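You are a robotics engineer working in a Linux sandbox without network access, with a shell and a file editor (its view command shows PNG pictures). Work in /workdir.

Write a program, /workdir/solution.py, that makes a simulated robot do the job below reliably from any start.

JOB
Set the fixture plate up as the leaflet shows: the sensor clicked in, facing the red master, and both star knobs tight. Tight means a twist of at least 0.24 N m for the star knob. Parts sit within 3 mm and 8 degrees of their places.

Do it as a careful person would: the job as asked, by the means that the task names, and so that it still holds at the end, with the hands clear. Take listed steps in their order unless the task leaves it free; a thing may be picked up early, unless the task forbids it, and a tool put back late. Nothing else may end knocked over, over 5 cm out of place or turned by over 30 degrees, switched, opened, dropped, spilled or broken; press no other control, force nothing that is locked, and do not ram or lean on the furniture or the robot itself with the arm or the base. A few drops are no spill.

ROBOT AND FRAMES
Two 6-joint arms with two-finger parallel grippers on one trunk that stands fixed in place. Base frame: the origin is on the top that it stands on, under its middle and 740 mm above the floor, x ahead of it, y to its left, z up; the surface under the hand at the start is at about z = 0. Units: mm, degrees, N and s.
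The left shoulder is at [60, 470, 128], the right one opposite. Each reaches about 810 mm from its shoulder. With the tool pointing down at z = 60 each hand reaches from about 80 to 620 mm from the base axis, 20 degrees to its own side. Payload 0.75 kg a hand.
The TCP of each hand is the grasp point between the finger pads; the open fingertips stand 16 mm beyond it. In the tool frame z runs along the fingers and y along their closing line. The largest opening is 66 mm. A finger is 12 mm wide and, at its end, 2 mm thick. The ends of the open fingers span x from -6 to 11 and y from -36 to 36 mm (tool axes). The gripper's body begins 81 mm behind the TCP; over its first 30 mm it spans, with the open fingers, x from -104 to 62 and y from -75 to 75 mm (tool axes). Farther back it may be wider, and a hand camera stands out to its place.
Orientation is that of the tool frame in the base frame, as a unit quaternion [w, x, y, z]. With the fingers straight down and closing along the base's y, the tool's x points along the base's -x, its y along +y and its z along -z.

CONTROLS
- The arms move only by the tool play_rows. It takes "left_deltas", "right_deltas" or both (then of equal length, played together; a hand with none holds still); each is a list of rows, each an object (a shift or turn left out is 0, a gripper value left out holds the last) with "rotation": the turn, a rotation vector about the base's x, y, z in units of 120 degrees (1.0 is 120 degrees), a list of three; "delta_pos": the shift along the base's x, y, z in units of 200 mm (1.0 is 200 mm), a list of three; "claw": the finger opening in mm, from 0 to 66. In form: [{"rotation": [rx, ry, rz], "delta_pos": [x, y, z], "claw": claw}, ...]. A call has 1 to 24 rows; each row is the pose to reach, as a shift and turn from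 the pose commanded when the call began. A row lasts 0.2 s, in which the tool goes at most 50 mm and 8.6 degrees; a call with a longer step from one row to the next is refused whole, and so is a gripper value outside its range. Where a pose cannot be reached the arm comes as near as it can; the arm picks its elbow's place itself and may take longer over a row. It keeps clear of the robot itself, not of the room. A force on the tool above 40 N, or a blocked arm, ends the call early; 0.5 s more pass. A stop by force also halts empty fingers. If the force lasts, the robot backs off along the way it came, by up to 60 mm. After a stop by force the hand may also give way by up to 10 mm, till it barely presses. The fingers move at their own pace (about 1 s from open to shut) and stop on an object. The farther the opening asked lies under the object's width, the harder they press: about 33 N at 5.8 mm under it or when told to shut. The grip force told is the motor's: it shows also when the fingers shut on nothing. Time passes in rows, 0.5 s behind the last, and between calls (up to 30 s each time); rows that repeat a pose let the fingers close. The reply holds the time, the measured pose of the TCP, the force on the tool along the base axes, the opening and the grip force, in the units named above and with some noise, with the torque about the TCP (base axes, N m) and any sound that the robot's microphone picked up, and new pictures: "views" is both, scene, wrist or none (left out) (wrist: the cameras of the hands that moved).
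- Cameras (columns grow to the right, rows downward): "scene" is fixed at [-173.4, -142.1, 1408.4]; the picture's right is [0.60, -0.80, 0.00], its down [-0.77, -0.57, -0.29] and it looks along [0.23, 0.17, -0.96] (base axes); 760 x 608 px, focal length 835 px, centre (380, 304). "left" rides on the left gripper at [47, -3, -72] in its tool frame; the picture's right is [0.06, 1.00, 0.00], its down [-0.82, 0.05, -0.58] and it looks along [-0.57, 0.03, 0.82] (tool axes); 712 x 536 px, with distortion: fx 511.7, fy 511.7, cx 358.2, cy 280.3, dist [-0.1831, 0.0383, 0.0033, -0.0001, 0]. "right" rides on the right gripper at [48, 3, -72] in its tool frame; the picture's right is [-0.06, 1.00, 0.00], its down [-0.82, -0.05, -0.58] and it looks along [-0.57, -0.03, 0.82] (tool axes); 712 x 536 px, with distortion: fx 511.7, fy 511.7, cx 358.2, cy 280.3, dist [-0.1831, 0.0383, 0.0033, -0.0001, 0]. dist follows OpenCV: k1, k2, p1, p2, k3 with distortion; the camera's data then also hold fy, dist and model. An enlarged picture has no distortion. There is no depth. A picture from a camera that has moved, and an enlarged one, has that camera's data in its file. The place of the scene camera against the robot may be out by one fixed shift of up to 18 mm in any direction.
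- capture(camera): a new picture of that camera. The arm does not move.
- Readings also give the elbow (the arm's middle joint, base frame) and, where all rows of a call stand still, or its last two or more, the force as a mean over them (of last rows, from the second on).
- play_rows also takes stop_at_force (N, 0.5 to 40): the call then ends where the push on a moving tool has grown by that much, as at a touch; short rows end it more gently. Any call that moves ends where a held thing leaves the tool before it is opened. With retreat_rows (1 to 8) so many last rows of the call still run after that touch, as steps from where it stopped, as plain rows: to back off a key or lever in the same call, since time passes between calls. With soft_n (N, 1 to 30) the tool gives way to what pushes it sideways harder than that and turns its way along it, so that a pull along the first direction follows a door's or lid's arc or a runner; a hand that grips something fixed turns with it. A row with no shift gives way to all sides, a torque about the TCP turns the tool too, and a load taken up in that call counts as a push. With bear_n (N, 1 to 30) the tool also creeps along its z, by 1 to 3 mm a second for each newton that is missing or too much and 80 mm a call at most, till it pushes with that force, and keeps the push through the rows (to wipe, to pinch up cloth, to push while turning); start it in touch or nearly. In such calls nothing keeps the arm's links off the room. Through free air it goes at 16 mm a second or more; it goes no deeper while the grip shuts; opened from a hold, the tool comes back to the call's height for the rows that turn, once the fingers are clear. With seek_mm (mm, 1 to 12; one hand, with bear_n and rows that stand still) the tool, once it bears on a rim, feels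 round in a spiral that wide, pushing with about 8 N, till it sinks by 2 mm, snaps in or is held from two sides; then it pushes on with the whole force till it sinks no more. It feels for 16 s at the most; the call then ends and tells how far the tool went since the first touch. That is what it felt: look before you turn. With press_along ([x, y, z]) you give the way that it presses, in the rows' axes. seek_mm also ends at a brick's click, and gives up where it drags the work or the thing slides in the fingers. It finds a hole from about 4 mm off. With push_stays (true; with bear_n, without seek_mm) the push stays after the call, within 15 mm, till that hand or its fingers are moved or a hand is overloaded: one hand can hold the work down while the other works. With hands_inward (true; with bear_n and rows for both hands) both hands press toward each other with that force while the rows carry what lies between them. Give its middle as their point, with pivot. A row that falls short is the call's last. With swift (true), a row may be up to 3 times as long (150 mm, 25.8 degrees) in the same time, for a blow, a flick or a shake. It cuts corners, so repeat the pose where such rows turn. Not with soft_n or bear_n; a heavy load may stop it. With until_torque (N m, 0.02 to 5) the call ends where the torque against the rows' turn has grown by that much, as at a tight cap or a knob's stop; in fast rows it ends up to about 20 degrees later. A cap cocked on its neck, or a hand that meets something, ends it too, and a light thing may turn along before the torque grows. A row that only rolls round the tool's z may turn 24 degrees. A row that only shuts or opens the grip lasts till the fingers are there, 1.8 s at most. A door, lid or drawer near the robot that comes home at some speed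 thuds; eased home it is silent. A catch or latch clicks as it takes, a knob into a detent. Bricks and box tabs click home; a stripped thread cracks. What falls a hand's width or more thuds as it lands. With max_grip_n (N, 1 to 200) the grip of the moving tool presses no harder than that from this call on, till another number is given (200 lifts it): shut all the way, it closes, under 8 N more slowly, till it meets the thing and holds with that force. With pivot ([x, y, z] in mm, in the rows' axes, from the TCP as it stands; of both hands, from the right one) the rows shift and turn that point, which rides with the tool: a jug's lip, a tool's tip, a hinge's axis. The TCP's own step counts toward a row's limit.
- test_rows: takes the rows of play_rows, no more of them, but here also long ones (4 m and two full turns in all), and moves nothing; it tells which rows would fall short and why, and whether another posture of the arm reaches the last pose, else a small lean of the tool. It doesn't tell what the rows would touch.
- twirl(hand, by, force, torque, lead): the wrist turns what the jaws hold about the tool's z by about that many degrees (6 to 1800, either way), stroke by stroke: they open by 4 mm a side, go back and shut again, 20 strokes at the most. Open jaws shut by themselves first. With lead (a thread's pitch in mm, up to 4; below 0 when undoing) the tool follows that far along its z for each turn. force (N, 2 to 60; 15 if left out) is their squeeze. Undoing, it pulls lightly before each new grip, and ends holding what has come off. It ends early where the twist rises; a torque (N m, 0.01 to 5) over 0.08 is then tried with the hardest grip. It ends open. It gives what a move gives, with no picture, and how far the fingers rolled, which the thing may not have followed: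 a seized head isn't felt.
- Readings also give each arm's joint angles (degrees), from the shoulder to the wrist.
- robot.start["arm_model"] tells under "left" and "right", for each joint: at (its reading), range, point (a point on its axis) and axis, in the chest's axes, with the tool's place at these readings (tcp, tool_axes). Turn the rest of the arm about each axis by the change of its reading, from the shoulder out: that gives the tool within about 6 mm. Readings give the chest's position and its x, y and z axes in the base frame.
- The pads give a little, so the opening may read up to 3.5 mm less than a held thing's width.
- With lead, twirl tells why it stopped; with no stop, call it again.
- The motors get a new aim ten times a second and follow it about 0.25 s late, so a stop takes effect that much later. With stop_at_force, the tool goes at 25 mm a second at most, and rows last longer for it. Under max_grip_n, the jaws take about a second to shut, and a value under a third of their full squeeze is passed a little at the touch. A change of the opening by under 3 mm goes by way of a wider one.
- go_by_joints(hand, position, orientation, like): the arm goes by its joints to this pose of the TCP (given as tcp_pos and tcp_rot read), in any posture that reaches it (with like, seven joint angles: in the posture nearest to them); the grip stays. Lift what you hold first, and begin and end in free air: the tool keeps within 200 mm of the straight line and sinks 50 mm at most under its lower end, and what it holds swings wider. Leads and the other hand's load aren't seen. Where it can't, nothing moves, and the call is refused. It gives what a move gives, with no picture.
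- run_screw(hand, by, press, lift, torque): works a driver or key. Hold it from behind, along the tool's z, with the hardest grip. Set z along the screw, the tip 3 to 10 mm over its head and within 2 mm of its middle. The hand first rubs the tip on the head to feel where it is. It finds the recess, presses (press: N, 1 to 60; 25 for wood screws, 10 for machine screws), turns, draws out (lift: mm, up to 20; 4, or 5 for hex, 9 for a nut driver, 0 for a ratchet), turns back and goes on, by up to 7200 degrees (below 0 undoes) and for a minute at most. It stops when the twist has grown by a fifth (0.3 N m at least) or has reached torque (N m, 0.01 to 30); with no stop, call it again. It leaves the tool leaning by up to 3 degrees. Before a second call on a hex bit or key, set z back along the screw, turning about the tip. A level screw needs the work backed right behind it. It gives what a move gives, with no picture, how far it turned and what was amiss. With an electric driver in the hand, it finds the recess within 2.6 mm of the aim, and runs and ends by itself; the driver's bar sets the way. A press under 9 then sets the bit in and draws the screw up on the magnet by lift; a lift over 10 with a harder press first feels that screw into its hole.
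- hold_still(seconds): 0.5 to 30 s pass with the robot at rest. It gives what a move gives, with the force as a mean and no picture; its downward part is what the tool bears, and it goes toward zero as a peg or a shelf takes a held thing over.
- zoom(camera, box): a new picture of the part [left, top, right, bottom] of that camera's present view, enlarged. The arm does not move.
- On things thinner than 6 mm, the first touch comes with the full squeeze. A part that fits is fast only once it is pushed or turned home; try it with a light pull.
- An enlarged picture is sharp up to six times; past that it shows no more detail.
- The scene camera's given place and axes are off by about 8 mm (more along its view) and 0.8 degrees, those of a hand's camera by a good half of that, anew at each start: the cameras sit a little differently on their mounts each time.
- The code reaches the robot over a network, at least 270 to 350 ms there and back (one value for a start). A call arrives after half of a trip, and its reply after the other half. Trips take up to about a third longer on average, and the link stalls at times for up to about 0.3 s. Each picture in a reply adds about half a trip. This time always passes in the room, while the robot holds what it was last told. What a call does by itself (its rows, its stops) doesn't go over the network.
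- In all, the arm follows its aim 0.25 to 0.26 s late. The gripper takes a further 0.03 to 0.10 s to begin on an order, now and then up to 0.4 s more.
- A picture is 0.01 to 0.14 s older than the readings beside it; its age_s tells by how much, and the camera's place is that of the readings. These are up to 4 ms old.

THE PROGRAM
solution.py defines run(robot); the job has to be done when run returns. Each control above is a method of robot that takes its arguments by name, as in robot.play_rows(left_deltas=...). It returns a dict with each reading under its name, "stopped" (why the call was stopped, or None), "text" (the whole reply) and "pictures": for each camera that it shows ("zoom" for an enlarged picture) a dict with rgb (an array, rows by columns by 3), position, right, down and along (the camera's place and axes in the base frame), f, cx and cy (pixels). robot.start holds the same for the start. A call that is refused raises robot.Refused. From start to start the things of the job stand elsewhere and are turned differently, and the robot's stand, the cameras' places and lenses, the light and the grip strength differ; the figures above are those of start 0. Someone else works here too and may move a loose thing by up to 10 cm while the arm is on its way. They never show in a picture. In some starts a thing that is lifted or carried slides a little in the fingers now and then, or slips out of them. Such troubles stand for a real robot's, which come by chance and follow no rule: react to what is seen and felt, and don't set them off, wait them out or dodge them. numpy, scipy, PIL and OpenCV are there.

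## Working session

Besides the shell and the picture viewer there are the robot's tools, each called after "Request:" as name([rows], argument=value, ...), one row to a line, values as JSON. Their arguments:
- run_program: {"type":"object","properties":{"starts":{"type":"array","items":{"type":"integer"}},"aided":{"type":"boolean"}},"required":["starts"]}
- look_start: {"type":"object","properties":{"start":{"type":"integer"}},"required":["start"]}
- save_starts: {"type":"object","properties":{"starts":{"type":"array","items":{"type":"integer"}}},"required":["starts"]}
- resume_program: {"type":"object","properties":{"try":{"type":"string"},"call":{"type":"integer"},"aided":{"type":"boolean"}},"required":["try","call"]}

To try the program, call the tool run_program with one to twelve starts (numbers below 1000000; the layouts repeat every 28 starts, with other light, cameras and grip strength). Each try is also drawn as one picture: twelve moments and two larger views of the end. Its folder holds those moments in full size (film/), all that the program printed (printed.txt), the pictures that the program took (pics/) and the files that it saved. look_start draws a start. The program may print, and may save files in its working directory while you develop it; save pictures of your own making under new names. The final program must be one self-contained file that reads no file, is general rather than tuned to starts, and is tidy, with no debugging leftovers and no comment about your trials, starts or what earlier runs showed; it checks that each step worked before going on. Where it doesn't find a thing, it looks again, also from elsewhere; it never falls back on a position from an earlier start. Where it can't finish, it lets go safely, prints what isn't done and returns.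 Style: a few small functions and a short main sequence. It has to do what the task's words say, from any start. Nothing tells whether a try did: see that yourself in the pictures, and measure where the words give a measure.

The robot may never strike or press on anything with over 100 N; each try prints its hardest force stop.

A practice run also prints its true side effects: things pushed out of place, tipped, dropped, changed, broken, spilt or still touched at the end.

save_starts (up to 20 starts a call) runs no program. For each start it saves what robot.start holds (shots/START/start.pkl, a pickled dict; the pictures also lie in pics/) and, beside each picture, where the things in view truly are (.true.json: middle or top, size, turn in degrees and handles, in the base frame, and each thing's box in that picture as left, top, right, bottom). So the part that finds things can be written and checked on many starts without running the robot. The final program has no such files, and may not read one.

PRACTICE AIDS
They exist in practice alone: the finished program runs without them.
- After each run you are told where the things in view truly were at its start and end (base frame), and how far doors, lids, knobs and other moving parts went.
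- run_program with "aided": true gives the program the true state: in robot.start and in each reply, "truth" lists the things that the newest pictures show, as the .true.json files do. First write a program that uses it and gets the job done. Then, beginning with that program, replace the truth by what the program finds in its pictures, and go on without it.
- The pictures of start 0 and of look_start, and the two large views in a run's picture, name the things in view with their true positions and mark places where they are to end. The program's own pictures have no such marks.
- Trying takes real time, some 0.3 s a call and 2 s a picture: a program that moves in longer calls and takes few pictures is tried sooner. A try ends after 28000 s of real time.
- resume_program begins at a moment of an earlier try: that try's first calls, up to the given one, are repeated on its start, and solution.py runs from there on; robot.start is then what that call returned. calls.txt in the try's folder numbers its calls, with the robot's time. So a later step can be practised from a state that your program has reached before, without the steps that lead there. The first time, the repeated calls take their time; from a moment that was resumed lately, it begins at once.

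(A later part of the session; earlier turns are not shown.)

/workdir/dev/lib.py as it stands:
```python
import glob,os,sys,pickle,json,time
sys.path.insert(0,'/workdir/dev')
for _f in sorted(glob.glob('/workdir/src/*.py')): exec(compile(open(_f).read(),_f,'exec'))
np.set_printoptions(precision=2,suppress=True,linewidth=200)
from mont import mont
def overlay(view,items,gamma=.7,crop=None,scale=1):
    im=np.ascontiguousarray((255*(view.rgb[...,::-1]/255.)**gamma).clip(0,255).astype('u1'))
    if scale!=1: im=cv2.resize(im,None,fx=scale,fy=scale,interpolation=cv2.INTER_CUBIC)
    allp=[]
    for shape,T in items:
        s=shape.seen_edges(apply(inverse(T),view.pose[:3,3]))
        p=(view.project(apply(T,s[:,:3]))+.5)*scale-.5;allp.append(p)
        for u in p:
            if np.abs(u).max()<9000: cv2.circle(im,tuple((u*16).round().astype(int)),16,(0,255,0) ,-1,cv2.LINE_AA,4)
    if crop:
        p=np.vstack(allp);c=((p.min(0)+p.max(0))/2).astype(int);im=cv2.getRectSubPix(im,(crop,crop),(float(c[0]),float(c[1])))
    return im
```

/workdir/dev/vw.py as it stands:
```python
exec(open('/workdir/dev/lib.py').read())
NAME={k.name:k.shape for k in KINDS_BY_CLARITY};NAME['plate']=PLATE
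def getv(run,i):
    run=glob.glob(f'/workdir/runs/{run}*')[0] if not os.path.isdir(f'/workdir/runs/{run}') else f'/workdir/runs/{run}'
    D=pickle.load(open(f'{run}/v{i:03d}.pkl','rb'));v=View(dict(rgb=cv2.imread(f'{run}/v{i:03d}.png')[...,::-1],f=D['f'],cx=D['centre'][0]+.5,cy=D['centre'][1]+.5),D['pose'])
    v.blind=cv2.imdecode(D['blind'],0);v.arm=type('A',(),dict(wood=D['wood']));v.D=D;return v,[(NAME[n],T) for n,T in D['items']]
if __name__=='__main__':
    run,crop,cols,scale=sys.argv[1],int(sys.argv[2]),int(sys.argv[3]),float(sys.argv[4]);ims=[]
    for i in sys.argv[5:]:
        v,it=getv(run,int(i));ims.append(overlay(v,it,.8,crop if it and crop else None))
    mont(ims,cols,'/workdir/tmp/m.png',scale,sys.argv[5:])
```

View /workdir/runs/018_start0/film.png

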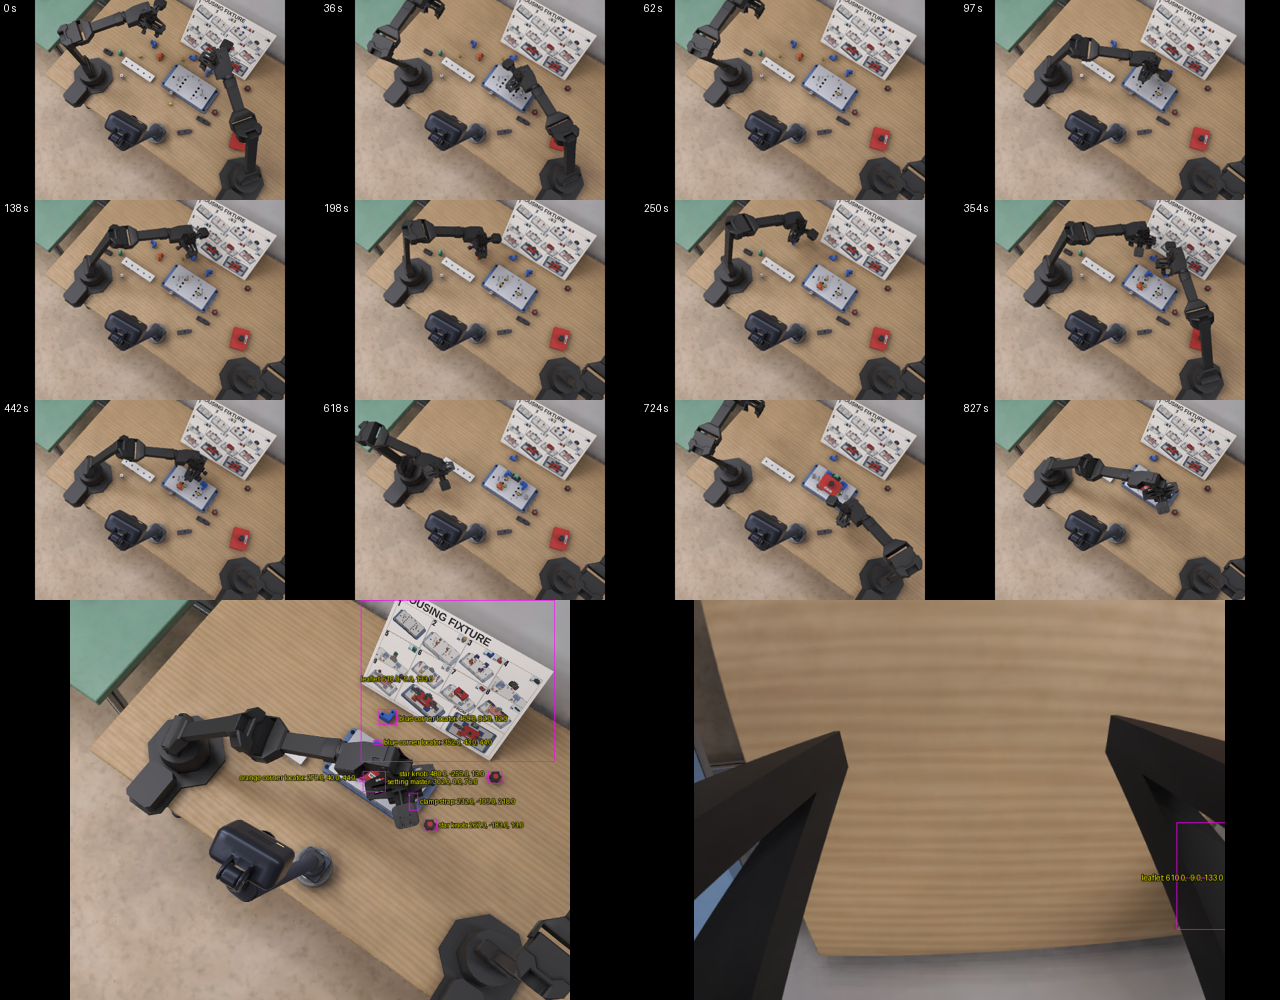

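```bash
cd /workdir; export OMP_NUM_THREADS=1 OPENBLAS_NUM_THREADS=1; tail -5 runs/017_start0/calls.txt | cut -c1-200; sed -n 215,226p runs/018_start0/calls.txt | cut -c1-200; python3 dev/vw.py 018 500 4 .7 5 6 11 12 17 18 24 29 30 35 36 39
```

```text
217 372.6 s play_rows
218 374.3 s play_rows
219 376.0 s play_rows
220 377.6 s play_rows
221 378.7 s play_rows
215 373.2 s play_rows
216 374.3 s play_rows
217 377.5 s play_rows
218 379.2 s play_rows
219 380.6 s play_rows
220 382.3 s play_rows
221 383.4 s play_rows
222 389.4 s play_rows
223 391.6 s play_rows
224 397.4 s play_rows
225 402.1 s play_rows
226 406.1 s play_rows
```

View /workdir/tmp/m.png

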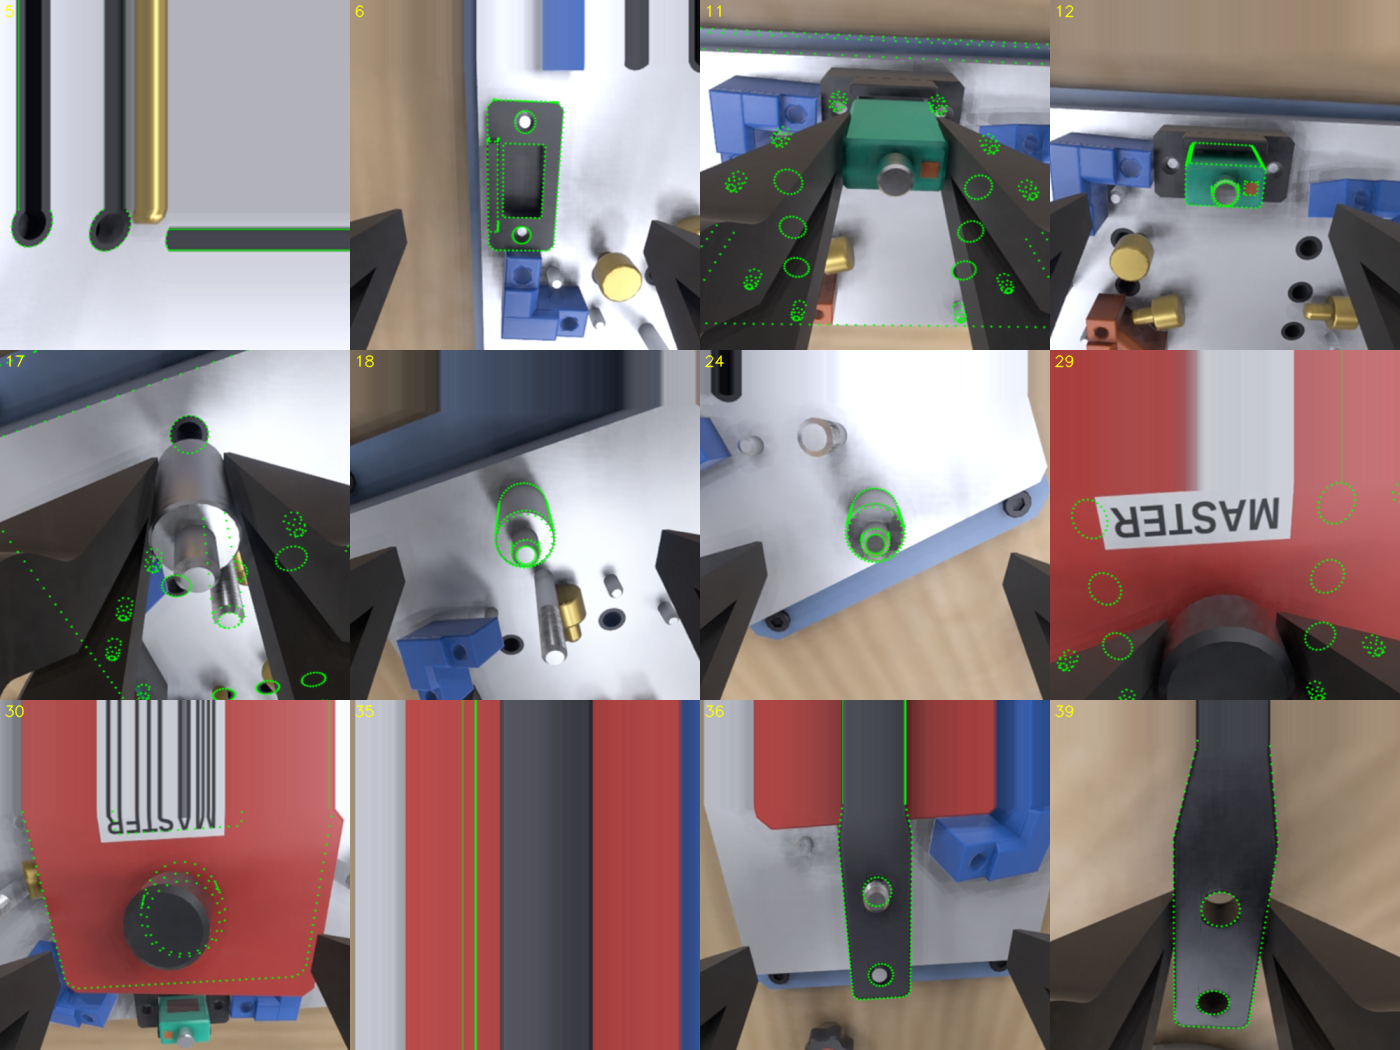

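```bash
cd /workdir; cat src/b_kin.py src/c_shape.py src/d_models.py src/e_view.py
```

```text
# ---------------------------------------------------------------- kinematics

UPPER_ARM, FOREARM, WRIST_TO_TCP = np.array([59.55, 300.0]), 300.0, 199.8
JOINT_LOW = np.array([-170, -95, 32, -160, 15, -168])
JOINT_HIGH = np.array([170, 65, 165, 160, 120, 168])
# Spread of an arm's errors: joint zeros, camera shift, camera turn, foot shift, links, skew of axes, foot tilt.
ERROR_SPREAD = np.r_[1.5, 1, 1, 3, 3, 3, [4] * 3, [0.45] * 3, [2] * 3, [0.7] * 2, [0.1] * 4, [0.3] * 2]
NO_ERRORS = np.zeros(len(ERROR_SPREAD))


def chain(shoulder, joints, errors=NO_ERRORS):
    """The frames of the elbow, the wrist and the tool at these joint angles."""
    q = np.moveaxis(joints + errors[:6], -1, 0)
    foot, links, skew, tilt = np.split(errors[12:], [3, 5, 9])
    elbow = (shift(*(shoulder + foot)) @ turn("x", tilt[0]) @ turn("y", tilt[1]) @ turn("z", q[0])
             @ turn("x", skew[0]) @ turn("y", q[1]) @ shift(UPPER_ARM[0], 0, UPPER_ARM[1] + links[0]))
    wrist = elbow @ turn("x", skew[1]) @ turn("y", q[2]) @ shift(z=FOREARM + links[1])
    tool = (wrist @ turn("z", q[3]) @ turn("x", skew[2]) @ turn("y", q[4]) @ turn("x", skew[3])
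            @ turn("z", q[5]) @ shift(z=WRIST_TO_TCP))
    return elbow, wrist, tool


def solve_joints(shoulder, tool):
    """The joint angles, elbow up, of an arm without errors. Too far a pose gives a straight arm."""
    wrist = tool[..., :3, 3] - WRIST_TO_TCP * tool[..., :3, 2] - shoulder
    out, upper = norm(wrist[..., :2]), norm(UPPER_ARM)
    crank = np.arctan2(*UPPER_ARM)
    bend = np.arccos(np.clip((norm(wrist) ** 2 - upper ** 2 - FOREARM ** 2) / (2 * upper * FOREARM), -1, 1))
    rise = np.arctan2(out, wrist[..., 2]) - np.arctan2(FOREARM * np.sin(bend), upper + FOREARM * np.cos(bend))
    q1, q2, q3 = np.degrees([np.arctan2(wrist[..., 1], wrist[..., 0]), rise - crank, bend + crank])
    rest = turn("y", -q2 - q3) @ turn("z", -q1) @ tool
    q4, q5, q6 = np.degrees([np.arctan2(rest[..., 1, 2], rest[..., 0, 2]),
                             np.arccos(np.clip(rest[..., 2, 2], -1, 1)),
                             np.arctan2(rest[..., 2, 1], -rest[..., 2, 0])])
    return np.stack([q1, q2, q3, q4, q5, q6], -1)


def joint_room(joints):
    """How many degrees the nearest joint is from its limit."""
    return np.minimum(joints - JOINT_LOW, JOINT_HIGH - joints).min(-1)


def read_pose(reply, hand):
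    w, x, y, z = reply[hand + "_tcp_rot"]
    return pose(reply[hand + "_tcp_pos"], Rotation.from_quat([x, y, z, w]).as_rotvec(degrees=True))


def camera_pose(picture):
    axes = Rotation.from_matrix(np.array([picture["right"], picture["down"], picture["along"]]).T)
    return pose(picture["position"], axes.as_rotvec(degrees=True))


# ---------------------------------------------------------------- shapes

def ring(radius, z=0.0, x=0.0, y=0.0, sides=24):
    angle = np.arange(sides) * 2 * np.pi / sides
    return np.c_[x + radius * np.cos(angle), y + radius * np.sin(angle), np.full(sides, z)]


def oblong(x0, x1, y0, y1, z=0.0, cut=0.0):
    """A rectangle at height z with its corners cut off."""
    corners = [(x0, y0 + cut), (x0 + cut, y0), (x1 - cut, y0), (x1, y0 + cut),
               (x1, y1 - cut), (x1 - cut, y1), (x0 + cut, y1), (x0, y1 - cut)]
    return np.c_[corners[::1 if cut else 2], np.full(8 if cut else 4, z)]


def prism(outline, z0, z1):
    return np.vstack([np.c_[np.array(outline)[:, :2], np.full(len(outline), z)] for z in (z0, z1)])


def box(x0, x1, y0, y1, z0, z1, cut=0.0):
    return prism(oblong(x0, x1, y0, y1, cut=cut), z0, z1)


def turned(*profile, x=0.0, y=0.0, sides=24):
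    """The corners of a round body, from pairs of radius and height."""
    return np.vstack([ring(radius, z, x, y, sides) for radius, z in profile])


def edge_samples(start, end, normal_a, normal_b, step):
    """Rows of point, direction and the normals of the two faces that meet there."""
    count = max(1, round(norm(end - start) / step))
    points = start + (np.arange(count)[:, None] + 0.5) / count * (end - start)
    return np.hstack([points, np.tile(np.r_[unit(end - start), normal_a, normal_b], (count, 1))])


class Solid:
    """A convex body, given by its corners."""

    def __init__(self, corners):
        self.hull = ConvexHull(corners)
        self.corners = corners[self.hull.vertices]
        self.planes = np.unique(self.hull.equations.round(5) + 0.0, axis=0)
        self.middle = (corners.min(0) + corners.max(0)) / 2
        self.radius = norm(corners - self.middle).max()
        self.frame = np.vstack([self.corners, self.edges(max(3.0, self.radius / 12))[:, :3]])

    def edges(self, step):
        hull, normals = self.hull, self.hull.equations[:, :3]
        return np.vstack([
            edge_samples(*hull.points[np.delete(hull.simplices[a], k)], normals[a], normals[b], step)
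            for a, others in enumerate(hull.neighbors) for k, b in enumerate(others)
            if a < b and normals[a] @ normals[b] < 0.9999])

    def distance(self, points):
        """A lower bound of each point's distance from the body; below zero inside it."""
        return (points @ self.planes[:, :3].T + self.planes[:, 3]).max(-1)

    def hides(self, points, eye):
        """Which points have this body between them and the eye."""
        height = points @ self.planes[:, :3].T + self.planes[:, 3] + 0.05
        rate = self.planes[:, :3] @ eye + self.planes[:, 3] + 0.05 - height
        at = -height / np.where(np.abs(rate) < 1e-9, 1e-9, rate)
        return np.where(rate < 0, at, 0).max(-1) < np.where(rate >= 0, at, 1).min(-1)


class Shape:
    """Convex solids that touch one another, and outlines (holes, labels) drawn on their faces."""

    def __init__(self, solids, marks=(), step=1.5):
        self.solids = solids
        self.corners = np.vstack([solid.corners for solid in solids])
        self.middle = (self.corners.min(0) + self.corners.max(0)) / 2
        self.radius = norm(self.corners - self.middle).max()
        rows = []
        for solid in solids:
            samples = solid.edges(step)
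            for other in solids:
                if other is not solid:
                    samples = samples[other.distance(samples[:, :3]) > 0.02]
            rows.append(samples)
        for outline in marks:
            normal = unit(np.cross(outline[1] - outline[0], outline[2] - outline[1]))
            rows += [edge_samples(a, b, normal, -normal, step) for a, b in zip(outline, np.roll(outline, -1, 0))]
        self.samples = np.vstack(rows)
        self.is_mark = (self.samples[:, 6:9] * self.samples[:, 9:]).sum(1) < -0.999

    def seen_edges(self, eye):
        """The samples on outlines and sharp creases that show from eye, given in the shape's frame."""
        points, normal_a, normal_b = self.samples[:, :3], self.samples[:, 6:9], self.samples[:, 9:]
        sight = unit(eye - points)
        a, b = (sight * normal_a).sum(1), (sight * normal_b).sum(1)
        crease = (np.minimum(a, b) > 0) & ((normal_a * normal_b).sum(1) < 0.8)
        samples = self.samples[np.where(self.is_mark, a > 0.15, (a * b < 0) | crease)]
        return samples[~self.hides(samples[:, :3], eye)]

    def hides(self, points, eye):
        hidden, rays = np.zeros(len(points), bool), unit(points - eye)
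        for solid in self.solids:
            near = norm(np.cross(rays, solid.middle - eye)) < solid.radius
            if near.any():
                hidden[near] |= solid.hides(points[near], eye)
        return hidden


def gap(shape, poses, other, at, cap=25.0):
    """The room, up to cap, between a shape at each of these poses and another shape."""
    there = inverse(at) @ poses
    room = np.full(len(poses), cap)
    if norm(apply(there, shape.middle[None]) - other.middle).min() > shape.radius + other.radius + cap:
        return room
    back = inverse(there)
    for mine, theirs in itertools.product(shape.solids, other.solids):
        near = np.maximum(theirs.distance(apply(there, mine.middle[None]))[:, 0] - mine.radius,
                          mine.distance(apply(back, theirs.middle[None]))[:, 0] - theirs.radius) < room
        if near.any():
            room[near] = np.min([room[near], theirs.distance(apply(there[near], mine.frame)).min(1),
                                 mine.distance(apply(back[near], theirs.frame)).min(1)], 0)
    return room


# ---------------------------------------------------------------- the robot and the plate

PAD_MIDDLE = 2.5  # along the tool's x


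@functools.lru_cache(maxsize=None)
def fingers(opening):
    one = np.vstack([oblong(-2, 8.5, 0, 1.5, 16), oblong(-21, 27, 4.5, 25, -38), oblong(-27, 27, 4.5, 25, -48),
                     oblong(-21, 21, 5, 25, -75)]) + [0, opening / 2, 0]
    return Shape([Solid(one), Solid(one * [1, -1, 1])], step=10)


GRIPPER_BODY = Shape([Solid(box(-33, 33, -77, 77, -103, -70)), Solid(box(33, 63, -14, 14, -98, -70)),
                      Solid(box(-106, -33, -26, 26, -142, -84)), Solid(box(-33, 33, -42, 42, -235, -103))], step=50)
ARM_FOOT = Shape([Solid(box(-102, 102, -102, 102, 0, 22, 59)), Solid(turned((80, 22), (80, 170), sides=12)),
                  Solid(box(-215, -80, -65, 65, 0, 80))], step=50)
TRUNK = Shape([Solid(turned((47, 0), (47, 50), sides=12)), Solid(turned((30, 50), (30, 800), sides=12))], step=50)
# Where things may stand, as long as the table has not been looked over.
UNSEEN = Shape([Solid(box(-100, 900, -900, 900, 0, 95)),
                Solid(np.vstack([oblong(400, 900, -500, 500), oblong(600, 900, -500, 500, 290)]))], step=500)

PLATE_TOP, DOWEL_HEIGHT, STUD_HEIGHT = 32.0, 11.0, 52.0
BUSHINGS = np.array([(x, y, 0.0) for x in (-24, 0, 24) for y in (42, -42)] + [(0, 102, 0), (0, -102, 0)])
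DOWELS = [(a * x, b * y) for x, y in ((26.5, 62), (47, 41.5)) for a in (1, -1) for b in (1, -1)] + [(62, 19), (62, -19)]
PLATE = Shape(
    [Solid(box(-64, 78, -120, 120, -17, 0, 4)), Solid(box(-70, 82, -138, 138, -PLATE_TOP, -17, 8))]
    + [Solid(turned((4, 0), (4, STUD_HEIGHT - 1.2), (2.8, STUD_HEIGHT), y=y, sides=12)) for y in (72, -72)]
    + [Solid(turned((3, 0), (3, DOWEL_HEIGHT - 1.4), (1.6, DOWEL_HEIGHT), x=x, y=y, sides=8)) for x, y in DOWELS],
    [ring(6.1, 0, x, y) for x, y, _ in BUSHINGS], step=5)


# ---------------------------------------------------------------- pictures

def pick(image, pixels):
    x, y = np.moveaxis(np.clip(pixels, 0, np.array(image.shape[1::-1]) - 1).round().astype(int), -1, 0)
    return image[y, x]


class View:
    """A picture without distortion, and the pose that its camera had."""

    maps = {}

    def __init__(self, picture, where):
        self.pose, self.f = where, picture["f"]
        self.centre = np.array([picture["cx"], picture["cy"]]) - 0.5
        self.rgb = np.ascontiguousarray(picture["rgb"], np.uint8)
        self.blind = np.zeros(self.rgb.shape[:2], np.uint8)
        if "dist" in picture:
            self.straighten(picture["dist"])
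        self.blind[:3] = self.blind[-3:] = self.blind[:, :3] = self.blind[:, -3:] = 1
        self.border = self.blind

    def straighten(self, distortion, margin=(44, 32)):
        key = (self.f, *self.centre, *distortion)
        if key not in self.maps:
            old, new = (np.array([[self.f, 0, x], [0, self.f, y], [0, 0, 1]])
                        for x, y in (self.centre, self.centre + margin))
            size = tuple(np.array(self.blind.shape[::-1]) + 2 * np.array(margin))
            self.maps[key] = cv2.initUndistortRectifyMap(old, np.array(distortion), None, new, size, cv2.CV_32FC1)
        self.rgb = cv2.remap(self.rgb, *self.maps[key], cv2.INTER_CUBIC, borderMode=cv2.BORDER_REPLICATE)
        self.blind = cv2.remap(self.blind, *self.maps[key], cv2.INTER_NEAREST, borderValue=1)
        self.centre = self.centre + margin

    def colours(self):
        return colour_map(self)

    def project(self, points):
        local = (points - self.pose[:3, 3]) @ self.pose[:3, :3]
        return self.centre + self.f * local[..., :2] / np.maximum(local[..., 2:], 1.0)

    def rays(self, pixels):
        flat = (np.asarray(pixels, float) - self.centre) / self.f
        return np.concatenate([flat, np.ones_like(flat[..., :1])], -1) @ self.pose[:3, :3].T

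    def at_height(self, pixels, z):
        rays = self.rays(pixels)
        return self.pose[:3, 3] + rays * ((z - self.pose[2, 3]) / np.minimum(rays[..., 2], -0.02))[..., None]

    def shows(self, pixels):
        return pick(self.blind, pixels) == 0

    def outline(self, shape, where):
        """The shape's silhouette as a mask."""
        mask = np.zeros_like(self.blind)
        for solid in shape.solids:
            points = apply(where, solid.frame)
            points = points[(points - self.pose[:3, 3]) @ self.pose[:3, 2] > 10]
            if len(points) > 2:
                pixels = self.project(points).clip(-20000, 20000).round().astype(np.int32)
                cv2.fillConvexPoly(mask, cv2.convexHull(pixels), 1)
        return mask

    def nearest_edges(self, pixels, normals, reach):
        """How far along its normal each pixel has a clear edge, and whether it has one."""
        steps = np.arange(-np.ceil(reach) - 2, np.ceil(reach) + 3)
        along = normals[:, None, ::-1] * [1, -1]
        lines = pixels[:, None] + normals[:, None] * steps[:, None]
        profile = np.mean([cv2.remap(self.rgb, (lines + side * along).astype(np.float32), None, cv2.INTER_LINEAR,
                                     borderMode=cv2.BORDER_REPLICATE) for side in (-1.2, 0, 1.2)], 0)
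        slope = norm(profile[:, 2:] - profile[:, :-2])
        before, here, after = slope[:, :-2], slope[:, 1:-1], slope[:, 2:]
        strength = here / (norm(profile[:, 2:-2]) * 0.03 + 5)
        offsets = steps[2:-2] + 0.5 * (after - before) / np.maximum(2 * here - before - after, 1e-6)
        peak = (here >= before) & (here > after) & (strength > 1) & (np.abs(offsets) < reach)
        merit = np.where(peak, np.sqrt(strength) * np.exp(-1.5 * np.minimum(np.abs(offsets / reach), 2) ** 2), 0)
        best = np.arange(len(pixels)), merit.argmax(1)
        return np.where(peak[best], offsets[best], 0), peak[best]


def match_edges(shape, where, view, reach, blockers, slip):
    """For the shape's edge samples in view: the way to the picture's edge in pixels, whether there is one, and
    how that way shrinks with a shift (mm) and a turn (degrees) of the shape and with a slip of the picture."""
    eye = view.pose[:3, 3]
    samples = shape.seen_edges(apply(inverse(where), eye))
    points, directions = apply(where, samples[:, :3]), samples[:, 3:6] @ where[:3, :3].T
    pixels = view.project(points)
    along = view.project(points + 0.1 * directions) - pixels
    depth = (points - eye) @ view.pose[:3, 2]
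    keep = view.shows(pixels) & (norm(along) * depth > 0.03 * view.f)
    for other, at in blockers:
        keep &= ~other.hides(apply(inverse(at), points), apply(inverse(at), eye))
    if not keep.any():
        return np.zeros(0), np.zeros(0, bool), np.zeros((0, 6)), np.zeros((0, 2))
    points, pixels, normals = points[keep], pixels[keep], unit(along[keep, ::-1] * [1, -1])
    offsets, found = view.nearest_edges(pixels + slip, normals, reach)
    rate = np.c_[view.f * normals, -(normals * (pixels - view.centre)).sum(1)] @ view.pose[:3, :3].T
    rate /= depth[keep, None]
    return offsets, found, np.c_[rate, np.radians(np.cross(points - apply(where, shape.middle), rate))], normals


@dataclass
class Fit:
    pose: np.ndarray
    score: float
    samples: int


def fit_edges(shape, start, views, spread, reaches=(8, 5, 3, 2, 1.5, 1.5), axes=np.eye(3), blockers=(), slack=0.0):
    """The pose at which the shape's edges lie best on those of the pictures.

    spread tells how far it may lie from start: three shifts and three turns along the given axes.
    slack tells by how many pixels each picture may be out.
    The score is the share of the shape's edges that the pictures bear out."""
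    both = np.kron(np.eye(2), axes)
    slack = np.repeat(np.broadcast_to(slack, len(views)), 2) + 1e-3
    prior = block_diag(both @ np.diag(1 / np.square(spread, dtype=float)) @ both.T, np.diag(slack ** -2))
    centred, change = start @ shift(*shape.middle), np.zeros(len(prior))
    for reach in reaches:
        where = moved(centred, change[:3], change[3:6]) @ shift(*-shape.middle)
        offsets, found, rates, normals = zip(*(match_edges(shape, where, view, reach, blockers, slip)
                                               for view, slip in zip(views, change[6:].reshape(-1, 2))))
        offsets, found = np.concatenate(offsets), np.concatenate(found)
        rates, step = np.c_[np.vstack(rates), block_diag(*normals)], np.zeros(len(prior))
        for _ in range(4):
            weights = found / (1 + ((offsets - rates @ step) / (0.25 * reach)) ** 2) / (0.7 * reach) ** 2
            step = np.linalg.solve(rates.T @ (rates * weights[:, None]) + prior,
                                   rates.T @ (weights * offsets) - prior @ change)
        change = change + step
    score = (found * np.exp(-0.5 * (offsets - rates @ step) ** 2 / 0.7 ** 2)).sum() / (len(found) + 10)
    return Fit(moved(centred, change[:3], change[3:6]) @ shift(*-shape.middle), score, len(found))
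```

```bash
cd /workdir; cat src/h_calibrate.py src/i_survey.py src/j_colours.py src/k_search.py
```

```text
# ---------------------------------------------------------------- calibration on the plate

LANDMARKS = np.vstack([BUSHINGS, oblong(-64, 78, -120, 120), [(0, 72, STUD_HEIGHT), (0, -72, STUD_HEIGHT)]])


def dark_spots(view):
    """The middles of dark, round spots on a light ground."""
    grey = cv2.cvtColor(view.rgb, cv2.COLOR_RGB2GRAY)
    ground = cv2.morphologyEx(grey, cv2.MORPH_CLOSE, np.ones((55, 55)))
    mask = ((grey < 0.5 * ground) & (ground > 60)).astype(np.uint8)
    spots = []
    for contour in cv2.findContours(mask, cv2.RETR_LIST, cv2.CHAIN_APPROX_NONE)[0]:
        if 20 < len(contour) < 220:
            middle, (short, long), _ = cv2.fitEllipse(contour)
            size = long * norm(view.at_height(middle, PLATE_TOP) - view.pose[:3, 3]) / view.f
            if (9 < size < 17 and short > 0.5 * long
                    and abs(cv2.contourArea(contour) / (np.pi * short * long / 4) - 1) < 0.08):
                spots.append(middle)
    return np.array(spots).reshape(-1, 2)


def match_bushings(view, spots):
    """The best way to lay the pattern of bushings on the spots, as pairs of plate points and pixels."""
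    seen, pattern = view.at_height(spots, PLATE_TOP) @ [1, 1j, 0], BUSHINGS @ [1, 1j, 0]
    best = (4.0, None)
    for (i, j), (k, m) in itertools.product(itertools.permutations(range(len(seen)), 2),
                                            itertools.combinations(range(len(pattern)), 2)):
        scale = (pattern[k] - pattern[m]) / (seen[i] - seen[j] + 1e-9)
        if abs(abs(scale) - 1) < 0.2:
            misses = np.abs((pattern[k] + scale * (seen - seen[i]))[:, None] - pattern)
            hit = misses.min(0) < 7
            merit = (1 - misses.min(0)[hit] / 14).sum()
            if merit > best[0]:
                best = (merit, (BUSHINGS[hit], spots[misses.argmin(0)[hit]], -np.angle(scale, deg=True)))
    return best[1]


def find_plate(view):
    """The plate's pose as this view has it, or None."""
    match = match_bushings(view, dark_spots(view))
    if not match:
        return None
    points, pixels, angle = match
    start = shift(*view.at_height(pixels, PLATE_TOP).mean(0)) @ turn("z", angle) @ shift(*-points.mean(0))
    change = least_squares(lambda x: np.r_[(view.project(apply(moved(start, x[:3], x[3:]), points)) - pixels).ravel(),
                                           x / 10], np.zeros(6), loss="soft_l1").x
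    start = moved(start, change[:3], change[3:])
    fit = max((fit_edges(PLATE, start @ turn("z", half), [view], [3, 3, 5, 2, 2, 1], (4, 3, 2, 1.5, 1.5))
               for half in (0, 180)), key=lambda fit: fit.score)
    return fit.pose if fit.score > 0.4 else None


class Calibration:
    """Finds the arms' errors and the plate's pose from pictures of the plate."""

    def __init__(self, room):
        self.room, self.sightings, self.guess = room, [], None

    def add(self, view):
        plate = find_plate(view)
        if plate is None:
            return False
        points = apply(plate, LANDMARKS)
        local = apply(inverse(view.pose), points)
        self.sightings.append((view.arm, view.joints, local[:, :2] / local[:, 2:], view.shows(view.project(points))))
        if self.guess is None:
            self.guess = np.r_[plate[:2, 3], heading(plate), NO_ERRORS, NO_ERRORS]
        self.solve()
        return True

    def misses(self, x):
        plate, errors = shift(x[0], x[1], PLATE_TOP) @ turn("z", x[2]), np.split(x[3:], 2)
        out = [error / ERROR_SPREAD for error in errors]
        for arm, error in zip(self.room.arms, errors):
            own = [sighting[1:] for sighting in self.sightings if sighting[0] is arm]
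            if own:
                joints, seen, shown = map(np.array, zip(*own))
                local = apply(inverse(arm.camera(joints, error)) @ plate, LANDMARKS)
                out.append(1000 * (local[..., :2] / local[..., 2:] - seen)[shown].ravel())
        return np.concatenate(out)

    def solve(self):
        result = least_squares(self.misses, self.guess, loss="soft_l1", f_scale=1.5, max_nfev=40)
        self.guess = x = result.x
        self.room.plate = shift(x[0], x[1], PLATE_TOP) @ turn("z", x[2])
        for arm, error in zip(self.room.arms, np.split(x[3:], 2)):
            arm.errors = error

    def count(self, arm):
        return sum(sighting[0] is arm for sighting in self.sightings)


def spread_out(arm, tools, count):
    """So many of the poses, with joint angles as unlike as can be."""
    joints = arm.joints_for(tools) / [15, 20, 30, 20, 20, 80]
    chosen = [norm(joints - joints.mean(0)).argmax()]
    while len(chosen) < count:
        chosen.append(norm(joints[:, None] - joints[chosen]).min(1).argmax())
    return tools[chosen]


def calibrate(room):
    """Looks for the plate, and then at it from all sides with each hand. Gives the pictures taken."""
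    calibration, views = Calibration(room), []

    def sight(arm, tool):
        views.append(room.look_from(arm, tool))
        calibration.add(views[-1])

    for arm in room.arms:
        room.park(arm)
    for arm in room.arms:
        for across in (0, 130, -130, 60, -60, 260, -260):
            if not calibration.count(arm):
                target = room.plate[:3, 3] if room.plate is not None else [300, across, PLATE_TOP]
                tools = room.viewpoints(arm, [target], (300, 380))
                if len(tools):
                    sight(arm, next(travel_order(arm, tools)))
        for _ in range(3):
            if 0 < calibration.count(arm) < 10:
                tools = room.viewpoints(arm, apply(room.plate, BUSHINGS / 4), (200, 320), 2500, 50)
                for tool in travel_order(arm, spread_out(arm, tools, 12 - calibration.count(arm))):
                    sight(arm, tool)
        if calibration.count(arm) < 8:
            raise Trouble(f"the {arm.hand} camera did not see the plate often enough")
    room.calibration = calibration
    return [place_view(view) for view in views]


# ---------------------------------------------------------------- looking over the table

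def table_cells(room):
    """Points all over the part of the table that the arms can reach."""
    cells = np.mgrid[-40:620:30, -660:661:30, 10:11].reshape(3, -1).T.astype(float)
    keep = np.min([norm(cells - arm.shoulder) for arm in room.arms], 0) < 640
    for shape, at in room.robot_parts:
        keep &= np.min([solid.distance(apply(inverse(at), cells)) for solid in shape.solids], 0) > 0
    return cells[keep]


def coverage(room, view, cameras, cells):
    """Which cells each of these camera poses would show well, judging by a view from the same camera."""
    local = apply(inverse(cameras), cells)
    pixels = view.centre + view.f * local[..., :2] / np.maximum(local[..., 2:], 1)
    way = cameras[:, None, :3, 3] - cells
    good = (norm(way) < 480) & (unit(way)[..., 2] > 0.68)
    for margin in ((30, 0), (-30, 0), (0, 30), (0, -30)):
        good &= view.shows(pixels + margin)
    for row, camera in zip(good, cameras):
        for shape, at in room.robot_parts:
            if row.any():
                row[row] = ~shape.hides(apply(inverse(at), cells[row]), apply(inverse(at), camera[:3, 3]))
    return good


def survey(room, views, cells, looks=2):
    """Takes more pictures until each cell shows in so many of the views."""
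    wanted = np.maximum(looks - np.sum([coverage(room, view, view.pose[None], cells)[0] for view in views], 0), 0)
    arms = sorted(room.arms, key=lambda arm: arm is not room.working)
    options = []
    for arm in arms:
        tools = room.viewpoints(arm, cells, (300, 420), 2000, 35)
        sample = next(view for view in views if view.arm is arm)
        options += zip(itertools.repeat(arm), tools, coverage(room, sample, tools @ arm.mount, cells))
    chosen = []
    while len(chosen) < 30:
        arm, tool, shown = options.pop(int(np.argmax([option[2] @ wanted ** 2 for option in options])))
        if shown @ wanted ** 2 < 8:
            break
        chosen.append((arm, tool))
        wanted = np.maximum(wanted - shown, 0)
    return [room.look_from(arm, tool) for arm in arms
            for tool in travel_order(arm, [tool for owner, tool in chosen if owner is arm] or np.zeros((0, 4, 4)))]


# ---------------------------------------------------------------- colours

COLOURS = ("unknown", "wood", "brass", "orange", "red", "green", "blue", "dark", "light")


def chroma(rgb):
    """Red and blue against green, as logarithms."""
    logs = np.log(rgb + np.float32(8))
    return logs[..., ::2] - logs[..., 1:2]


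def wood_chroma(views, cells):
    """The table's colour as these views have it."""
    samples = []
    for view in views:
        pixels = view.project(cells)
        samples.append(chroma(pick(view.rgb, pixels[view.shows(pixels)])))
    return np.median(np.vstack(samples), 0)


def colour_map(view):
    """For each pixel, its colour as an index into COLOURS."""
    rgb = cv2.GaussianBlur(view.rgb, (3, 3), 0.7)
    red, blue = np.moveaxis(chroma(rgb) - view.arm.wood, -1, 0)
    wood = (np.hypot(red, blue) < 0.08) & (view.blind == 0)
    level = np.median(rgb[..., 1][wood]) if wood.mean() > 0.02 else 130
    grey = blue - red > 0.23
    tests = {"unknown": view.blind > 0,
             "green": (red < -0.45) & (blue < 0.3),
             "blue": blue > 0.5,
             "red": (red > 0.17) & (blue > 0.03),
             "orange": (red > 0.24) & (red > -0.5 * blue),
             "brass": (blue < -0.15) | (blue < 0.03) & (red + blue < -0.17),
             "dark": grey & (rgb[..., 1] < 0.7 * level) | (rgb[..., 1] < 0.25 * level),
             "light": grey}
    return np.select(list(tests.values()), [COLOURS.index(name) for name in tests], 1).astype(np.uint8)


# ---------------------------------------------------------------- finding things

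@dataclass(eq=False)
class Part:
    kind: Kind
    pose: np.ndarray
    score: float = 0.0

    @property
    def middle(self):
        return apply(self.pose, self.kind.shape.middle)


def grid(low, high, z, step):
    """A level grid of points; rows go along y and columns along x."""
    x, y = np.meshgrid(np.arange(low[0], high[0] + step / 2, step), np.arange(low[1], high[1] + step / 2, step))
    return np.stack([x, y, np.full_like(x, z)], -1)


def cast(shape, where, eye, z, step):
    """The shadow that the shape casts from eye onto the level z: a mask, and the grid index of its corner."""
    shadows = []
    for solid in shape.solids:
        rays = apply(where, solid.corners) - eye
        shadows.append((eye[:2] + rays[:, :2] * (z - eye[2]) / rays[:, 2:]) / step)
    low = np.floor(np.vstack(shadows).min(0)).astype(int)
    mask = np.zeros((np.ceil(np.vstack(shadows).max(0)).astype(int) - low + 1)[::-1], np.float32)
    for shadow in shadows:
        cv2.fillConvexPoly(mask, cv2.convexHull(((shadow - low) * 8).round().astype(np.int32)), 1, shift=3)
    return mask, low


class Search:
    """Looks for things in some views. What is known already is left out of them."""

    def __init__(self, views, known):
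        self.views, self.known = views, []
        self.maps = [view.colours.copy() for view in views]
        for shape, at in known:
            self.leave_out(shape, at)

    def leave_out(self, shape, at):
        self.known.append((shape, at))
        for view, colours in zip(self.views, self.maps):
            colours[cv2.dilate(view.outline(shape, at), np.ones((7, 7))) > 0] = 0

    def colours_at(self, points):
        return np.array([pick(colours, view.project(points)) for view, colours in zip(self.views, self.maps)])

    def spots(self, colour, low, high, heights):
        """Places where most views that show them have this colour, the clearest first."""
        shares = []
        for z in heights:
            points = grid(low, high, z, 3.0)
            seen = self.colours_at(points)
            shares.append((seen == COLOURS.index(colour)).sum(0) / ((seen > 0).sum(0) + 0.3))
        share = cv2.GaussianBlur(np.max(shares, 0), (0, 0), 1.2)
        while share.max() > 0.25:
            at = np.unravel_index(share.argmax(), share.shape)
            spot = np.r_[points[at][:2], heights[np.array(shares)[:, at[0], at[1]].argmax()]]
            share[norm(points - points[at]) < 16] = 0
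            if (self.colours_at(spot + ring(3, sides=6)) == COLOURS.index(colour)).any():
                yield spot

    def best_views(self, spot, count=5):
        """The indices of the nearest views that show the spot and what lies round it."""
        shown = (self.colours_at(spot + ring(12, sides=8)) > 0).mean(1)
        order = np.argsort([norm(view.pose[:3, 3] - spot) / (0.2 + share) for view, share in zip(self.views, shown)])
        return [i for i in order if shown[i] > 0.3][:count]

    def guesses(self, kind, spot, chosen, floor):
        """Poses round the spot in which the kind's outline covers the most of its colours, the best first."""
        step = 1.5 if kind.shape.radius < 50 else 3.0
        reach, half = int(0.8 * kind.shape.radius / step), int((2 * kind.shape.radius + 90) / step)
        corner = np.round(spot[:2] / step).astype(int) - half
        points = grid(corner * step, (corner + 2 * half) * step, floor + 12, step)
        main, *others = kind.colours.split()
        worth = np.float32([1 if name == main else 0.3 if name in others else -1 for name in COLOURS])
        worth[:2] = 0, -0.15 if kind is POST else -1
        maps = [worth[pick(self.maps[i], self.views[i].project(points))] for i in chosen]
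        out = []
        for rest in kind.rests:
            for yaw in np.arange(0, 360 / (kind.turns if abs(rest[2, 2]) > 0.99 else 1), 7.5 if step > 2 else 15):
                where, total = shift(*(corner + half) * step, floor) @ turn("z", yaw) @ rest, 0
                for i, image in zip(chosen, maps):
                    mask, low = cast(kind.shape, where, self.views[i].pose[:3, 3], floor + 12, step)
                    x, y = np.maximum(low - corner - reach, 0)
                    total += cv2.matchTemplate(image[y:y + mask.shape[0] + 2 * reach, x:x + mask.shape[1] + 2 * reach],
                                               mask, cv2.TM_CCORR)
                _, merit, _, at = cv2.minMaxLoc(total)
                out.append((merit * step ** 2 / len(maps), shift(*(np.array(at) - reach) * step) @ where))
        return sorted(out, key=lambda guess: -guess[0])

    def find(self, kind, spot, floor=0.0):
        """The kind's best pose round the spot, or None."""
        chosen = self.best_views(spot)
        if not chosen:
            return None
        guesses, tried, fits = self.guesses(kind, spot, chosen[:3], floor), [], []
        views = [self.views[i] for i in chosen]
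        blockers = [(shape, at) for shape, at in self.known if norm(apply(at, shape.middle) - spot) < shape.radius + 120]
        for merit, where in guesses:
            if merit > 30 and merit > 0.7 * guesses[0][0] and len(tried) < 6 and all(
                    mismatch(kind, where, other)[1] > 35 for other in tried):
                tried.append(where)
                fits.append(fit_edges(kind.shape, where, views, [3, 3, 1.5, 1, 1, 10], (6, 4, 3, 2, 1.5), blockers=blockers, slack=0.5))
        if not fits:
            return None
        best = max(fits, key=lambda fit: fit.score)
        leaning = fit_edges(kind.shape, best.pose, views, [4, 4, 4, 12, 12, 10], (8, 6, 4, 3, 2, 1.5), blockers=blockers, slack=0.5)
        best = leaning if leaning.score > best.score + 0.05 else best
        part = Part(kind, best.pose, best.score)
        part.dbg = (guesses[0][0], best.samples, len(chosen), sorted([f.score for f in fits])[::-1][:3], leaning.score)
        return part


def mismatch(kind, where, other):
    """How far two poses of a part are apart, in mm and degrees, allowing for its symmetry."""
    traces = np.trace((where @ kind.symmetries)[:, :3, :3] @ other[:3, :3].T, axis1=1, axis2=2)
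    return (norm(apply(where, kind.shape.middle) - apply(other, kind.shape.middle)),
            np.degrees(np.arccos(np.clip((traces.max() - 1) / 2, -1, 1))))


def find_leaflet(search):
    """The stand's pose, from the line where it meets the wood."""
    points = grid((380, -620), (640, 620), 0, 2.0)
    seen = search.colours_at(points)
    solid = np.float32(np.clip(((seen > 1).sum(0) - 4 * (seen == 1).sum(0)) / ((seen > 0).sum(0) + 0.3), -1, 1))
    pattern, best = np.full((230, 40), -1, np.float32), (0, None)
    pattern[10:-10, 15:] = 1
    for yaw in np.arange(-20, 20.1, 1):
        spin = cv2.getRotationMatrix2D((65, 310), yaw, 1)
        _, merit, _, at = cv2.minMaxLoc(cv2.matchTemplate(cv2.warpAffine(solid, spin, solid.shape[::-1]), pattern, cv2.TM_CCORR))
        if merit > best[0]:
            at = cv2.invertAffineTransform(spin) @ [at[0] + 14.5, at[1] + 114.5, 1]
            best = merit, shift(*(points[0, 0, :2] + 2 * at)) @ turn("z", yaw)
    return best[1] if best[0] > 0.4 * pattern.size else None


def find_parts(search, wanted, low, high, floor=0.0):
    """Looks between two corners for these kinds, and gives the parts found."""
    parts, wanted = [], list(wanted)
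    for kind in sorted(set(wanted), key=KINDS_BY_CLARITY.index):
        heights = floor + np.array([8, 20, 44] if kind is POST else [8, 20])
        for spot in itertools.islice(search.spots(kind.colours.split()[0], low, high, heights), 25):
            part = search.find(kind, spot, floor) if kind in wanted else None
            if part and part.score > 0.45 and all(norm(part.middle - other.middle) > 12 for other in parts):
                wanted.remove(kind)
                parts.append(part)
                search.leave_out(kind.shape, part.pose)
            elif part: search.__dict__.setdefault('rej',[]).append(part)
    return parts
```

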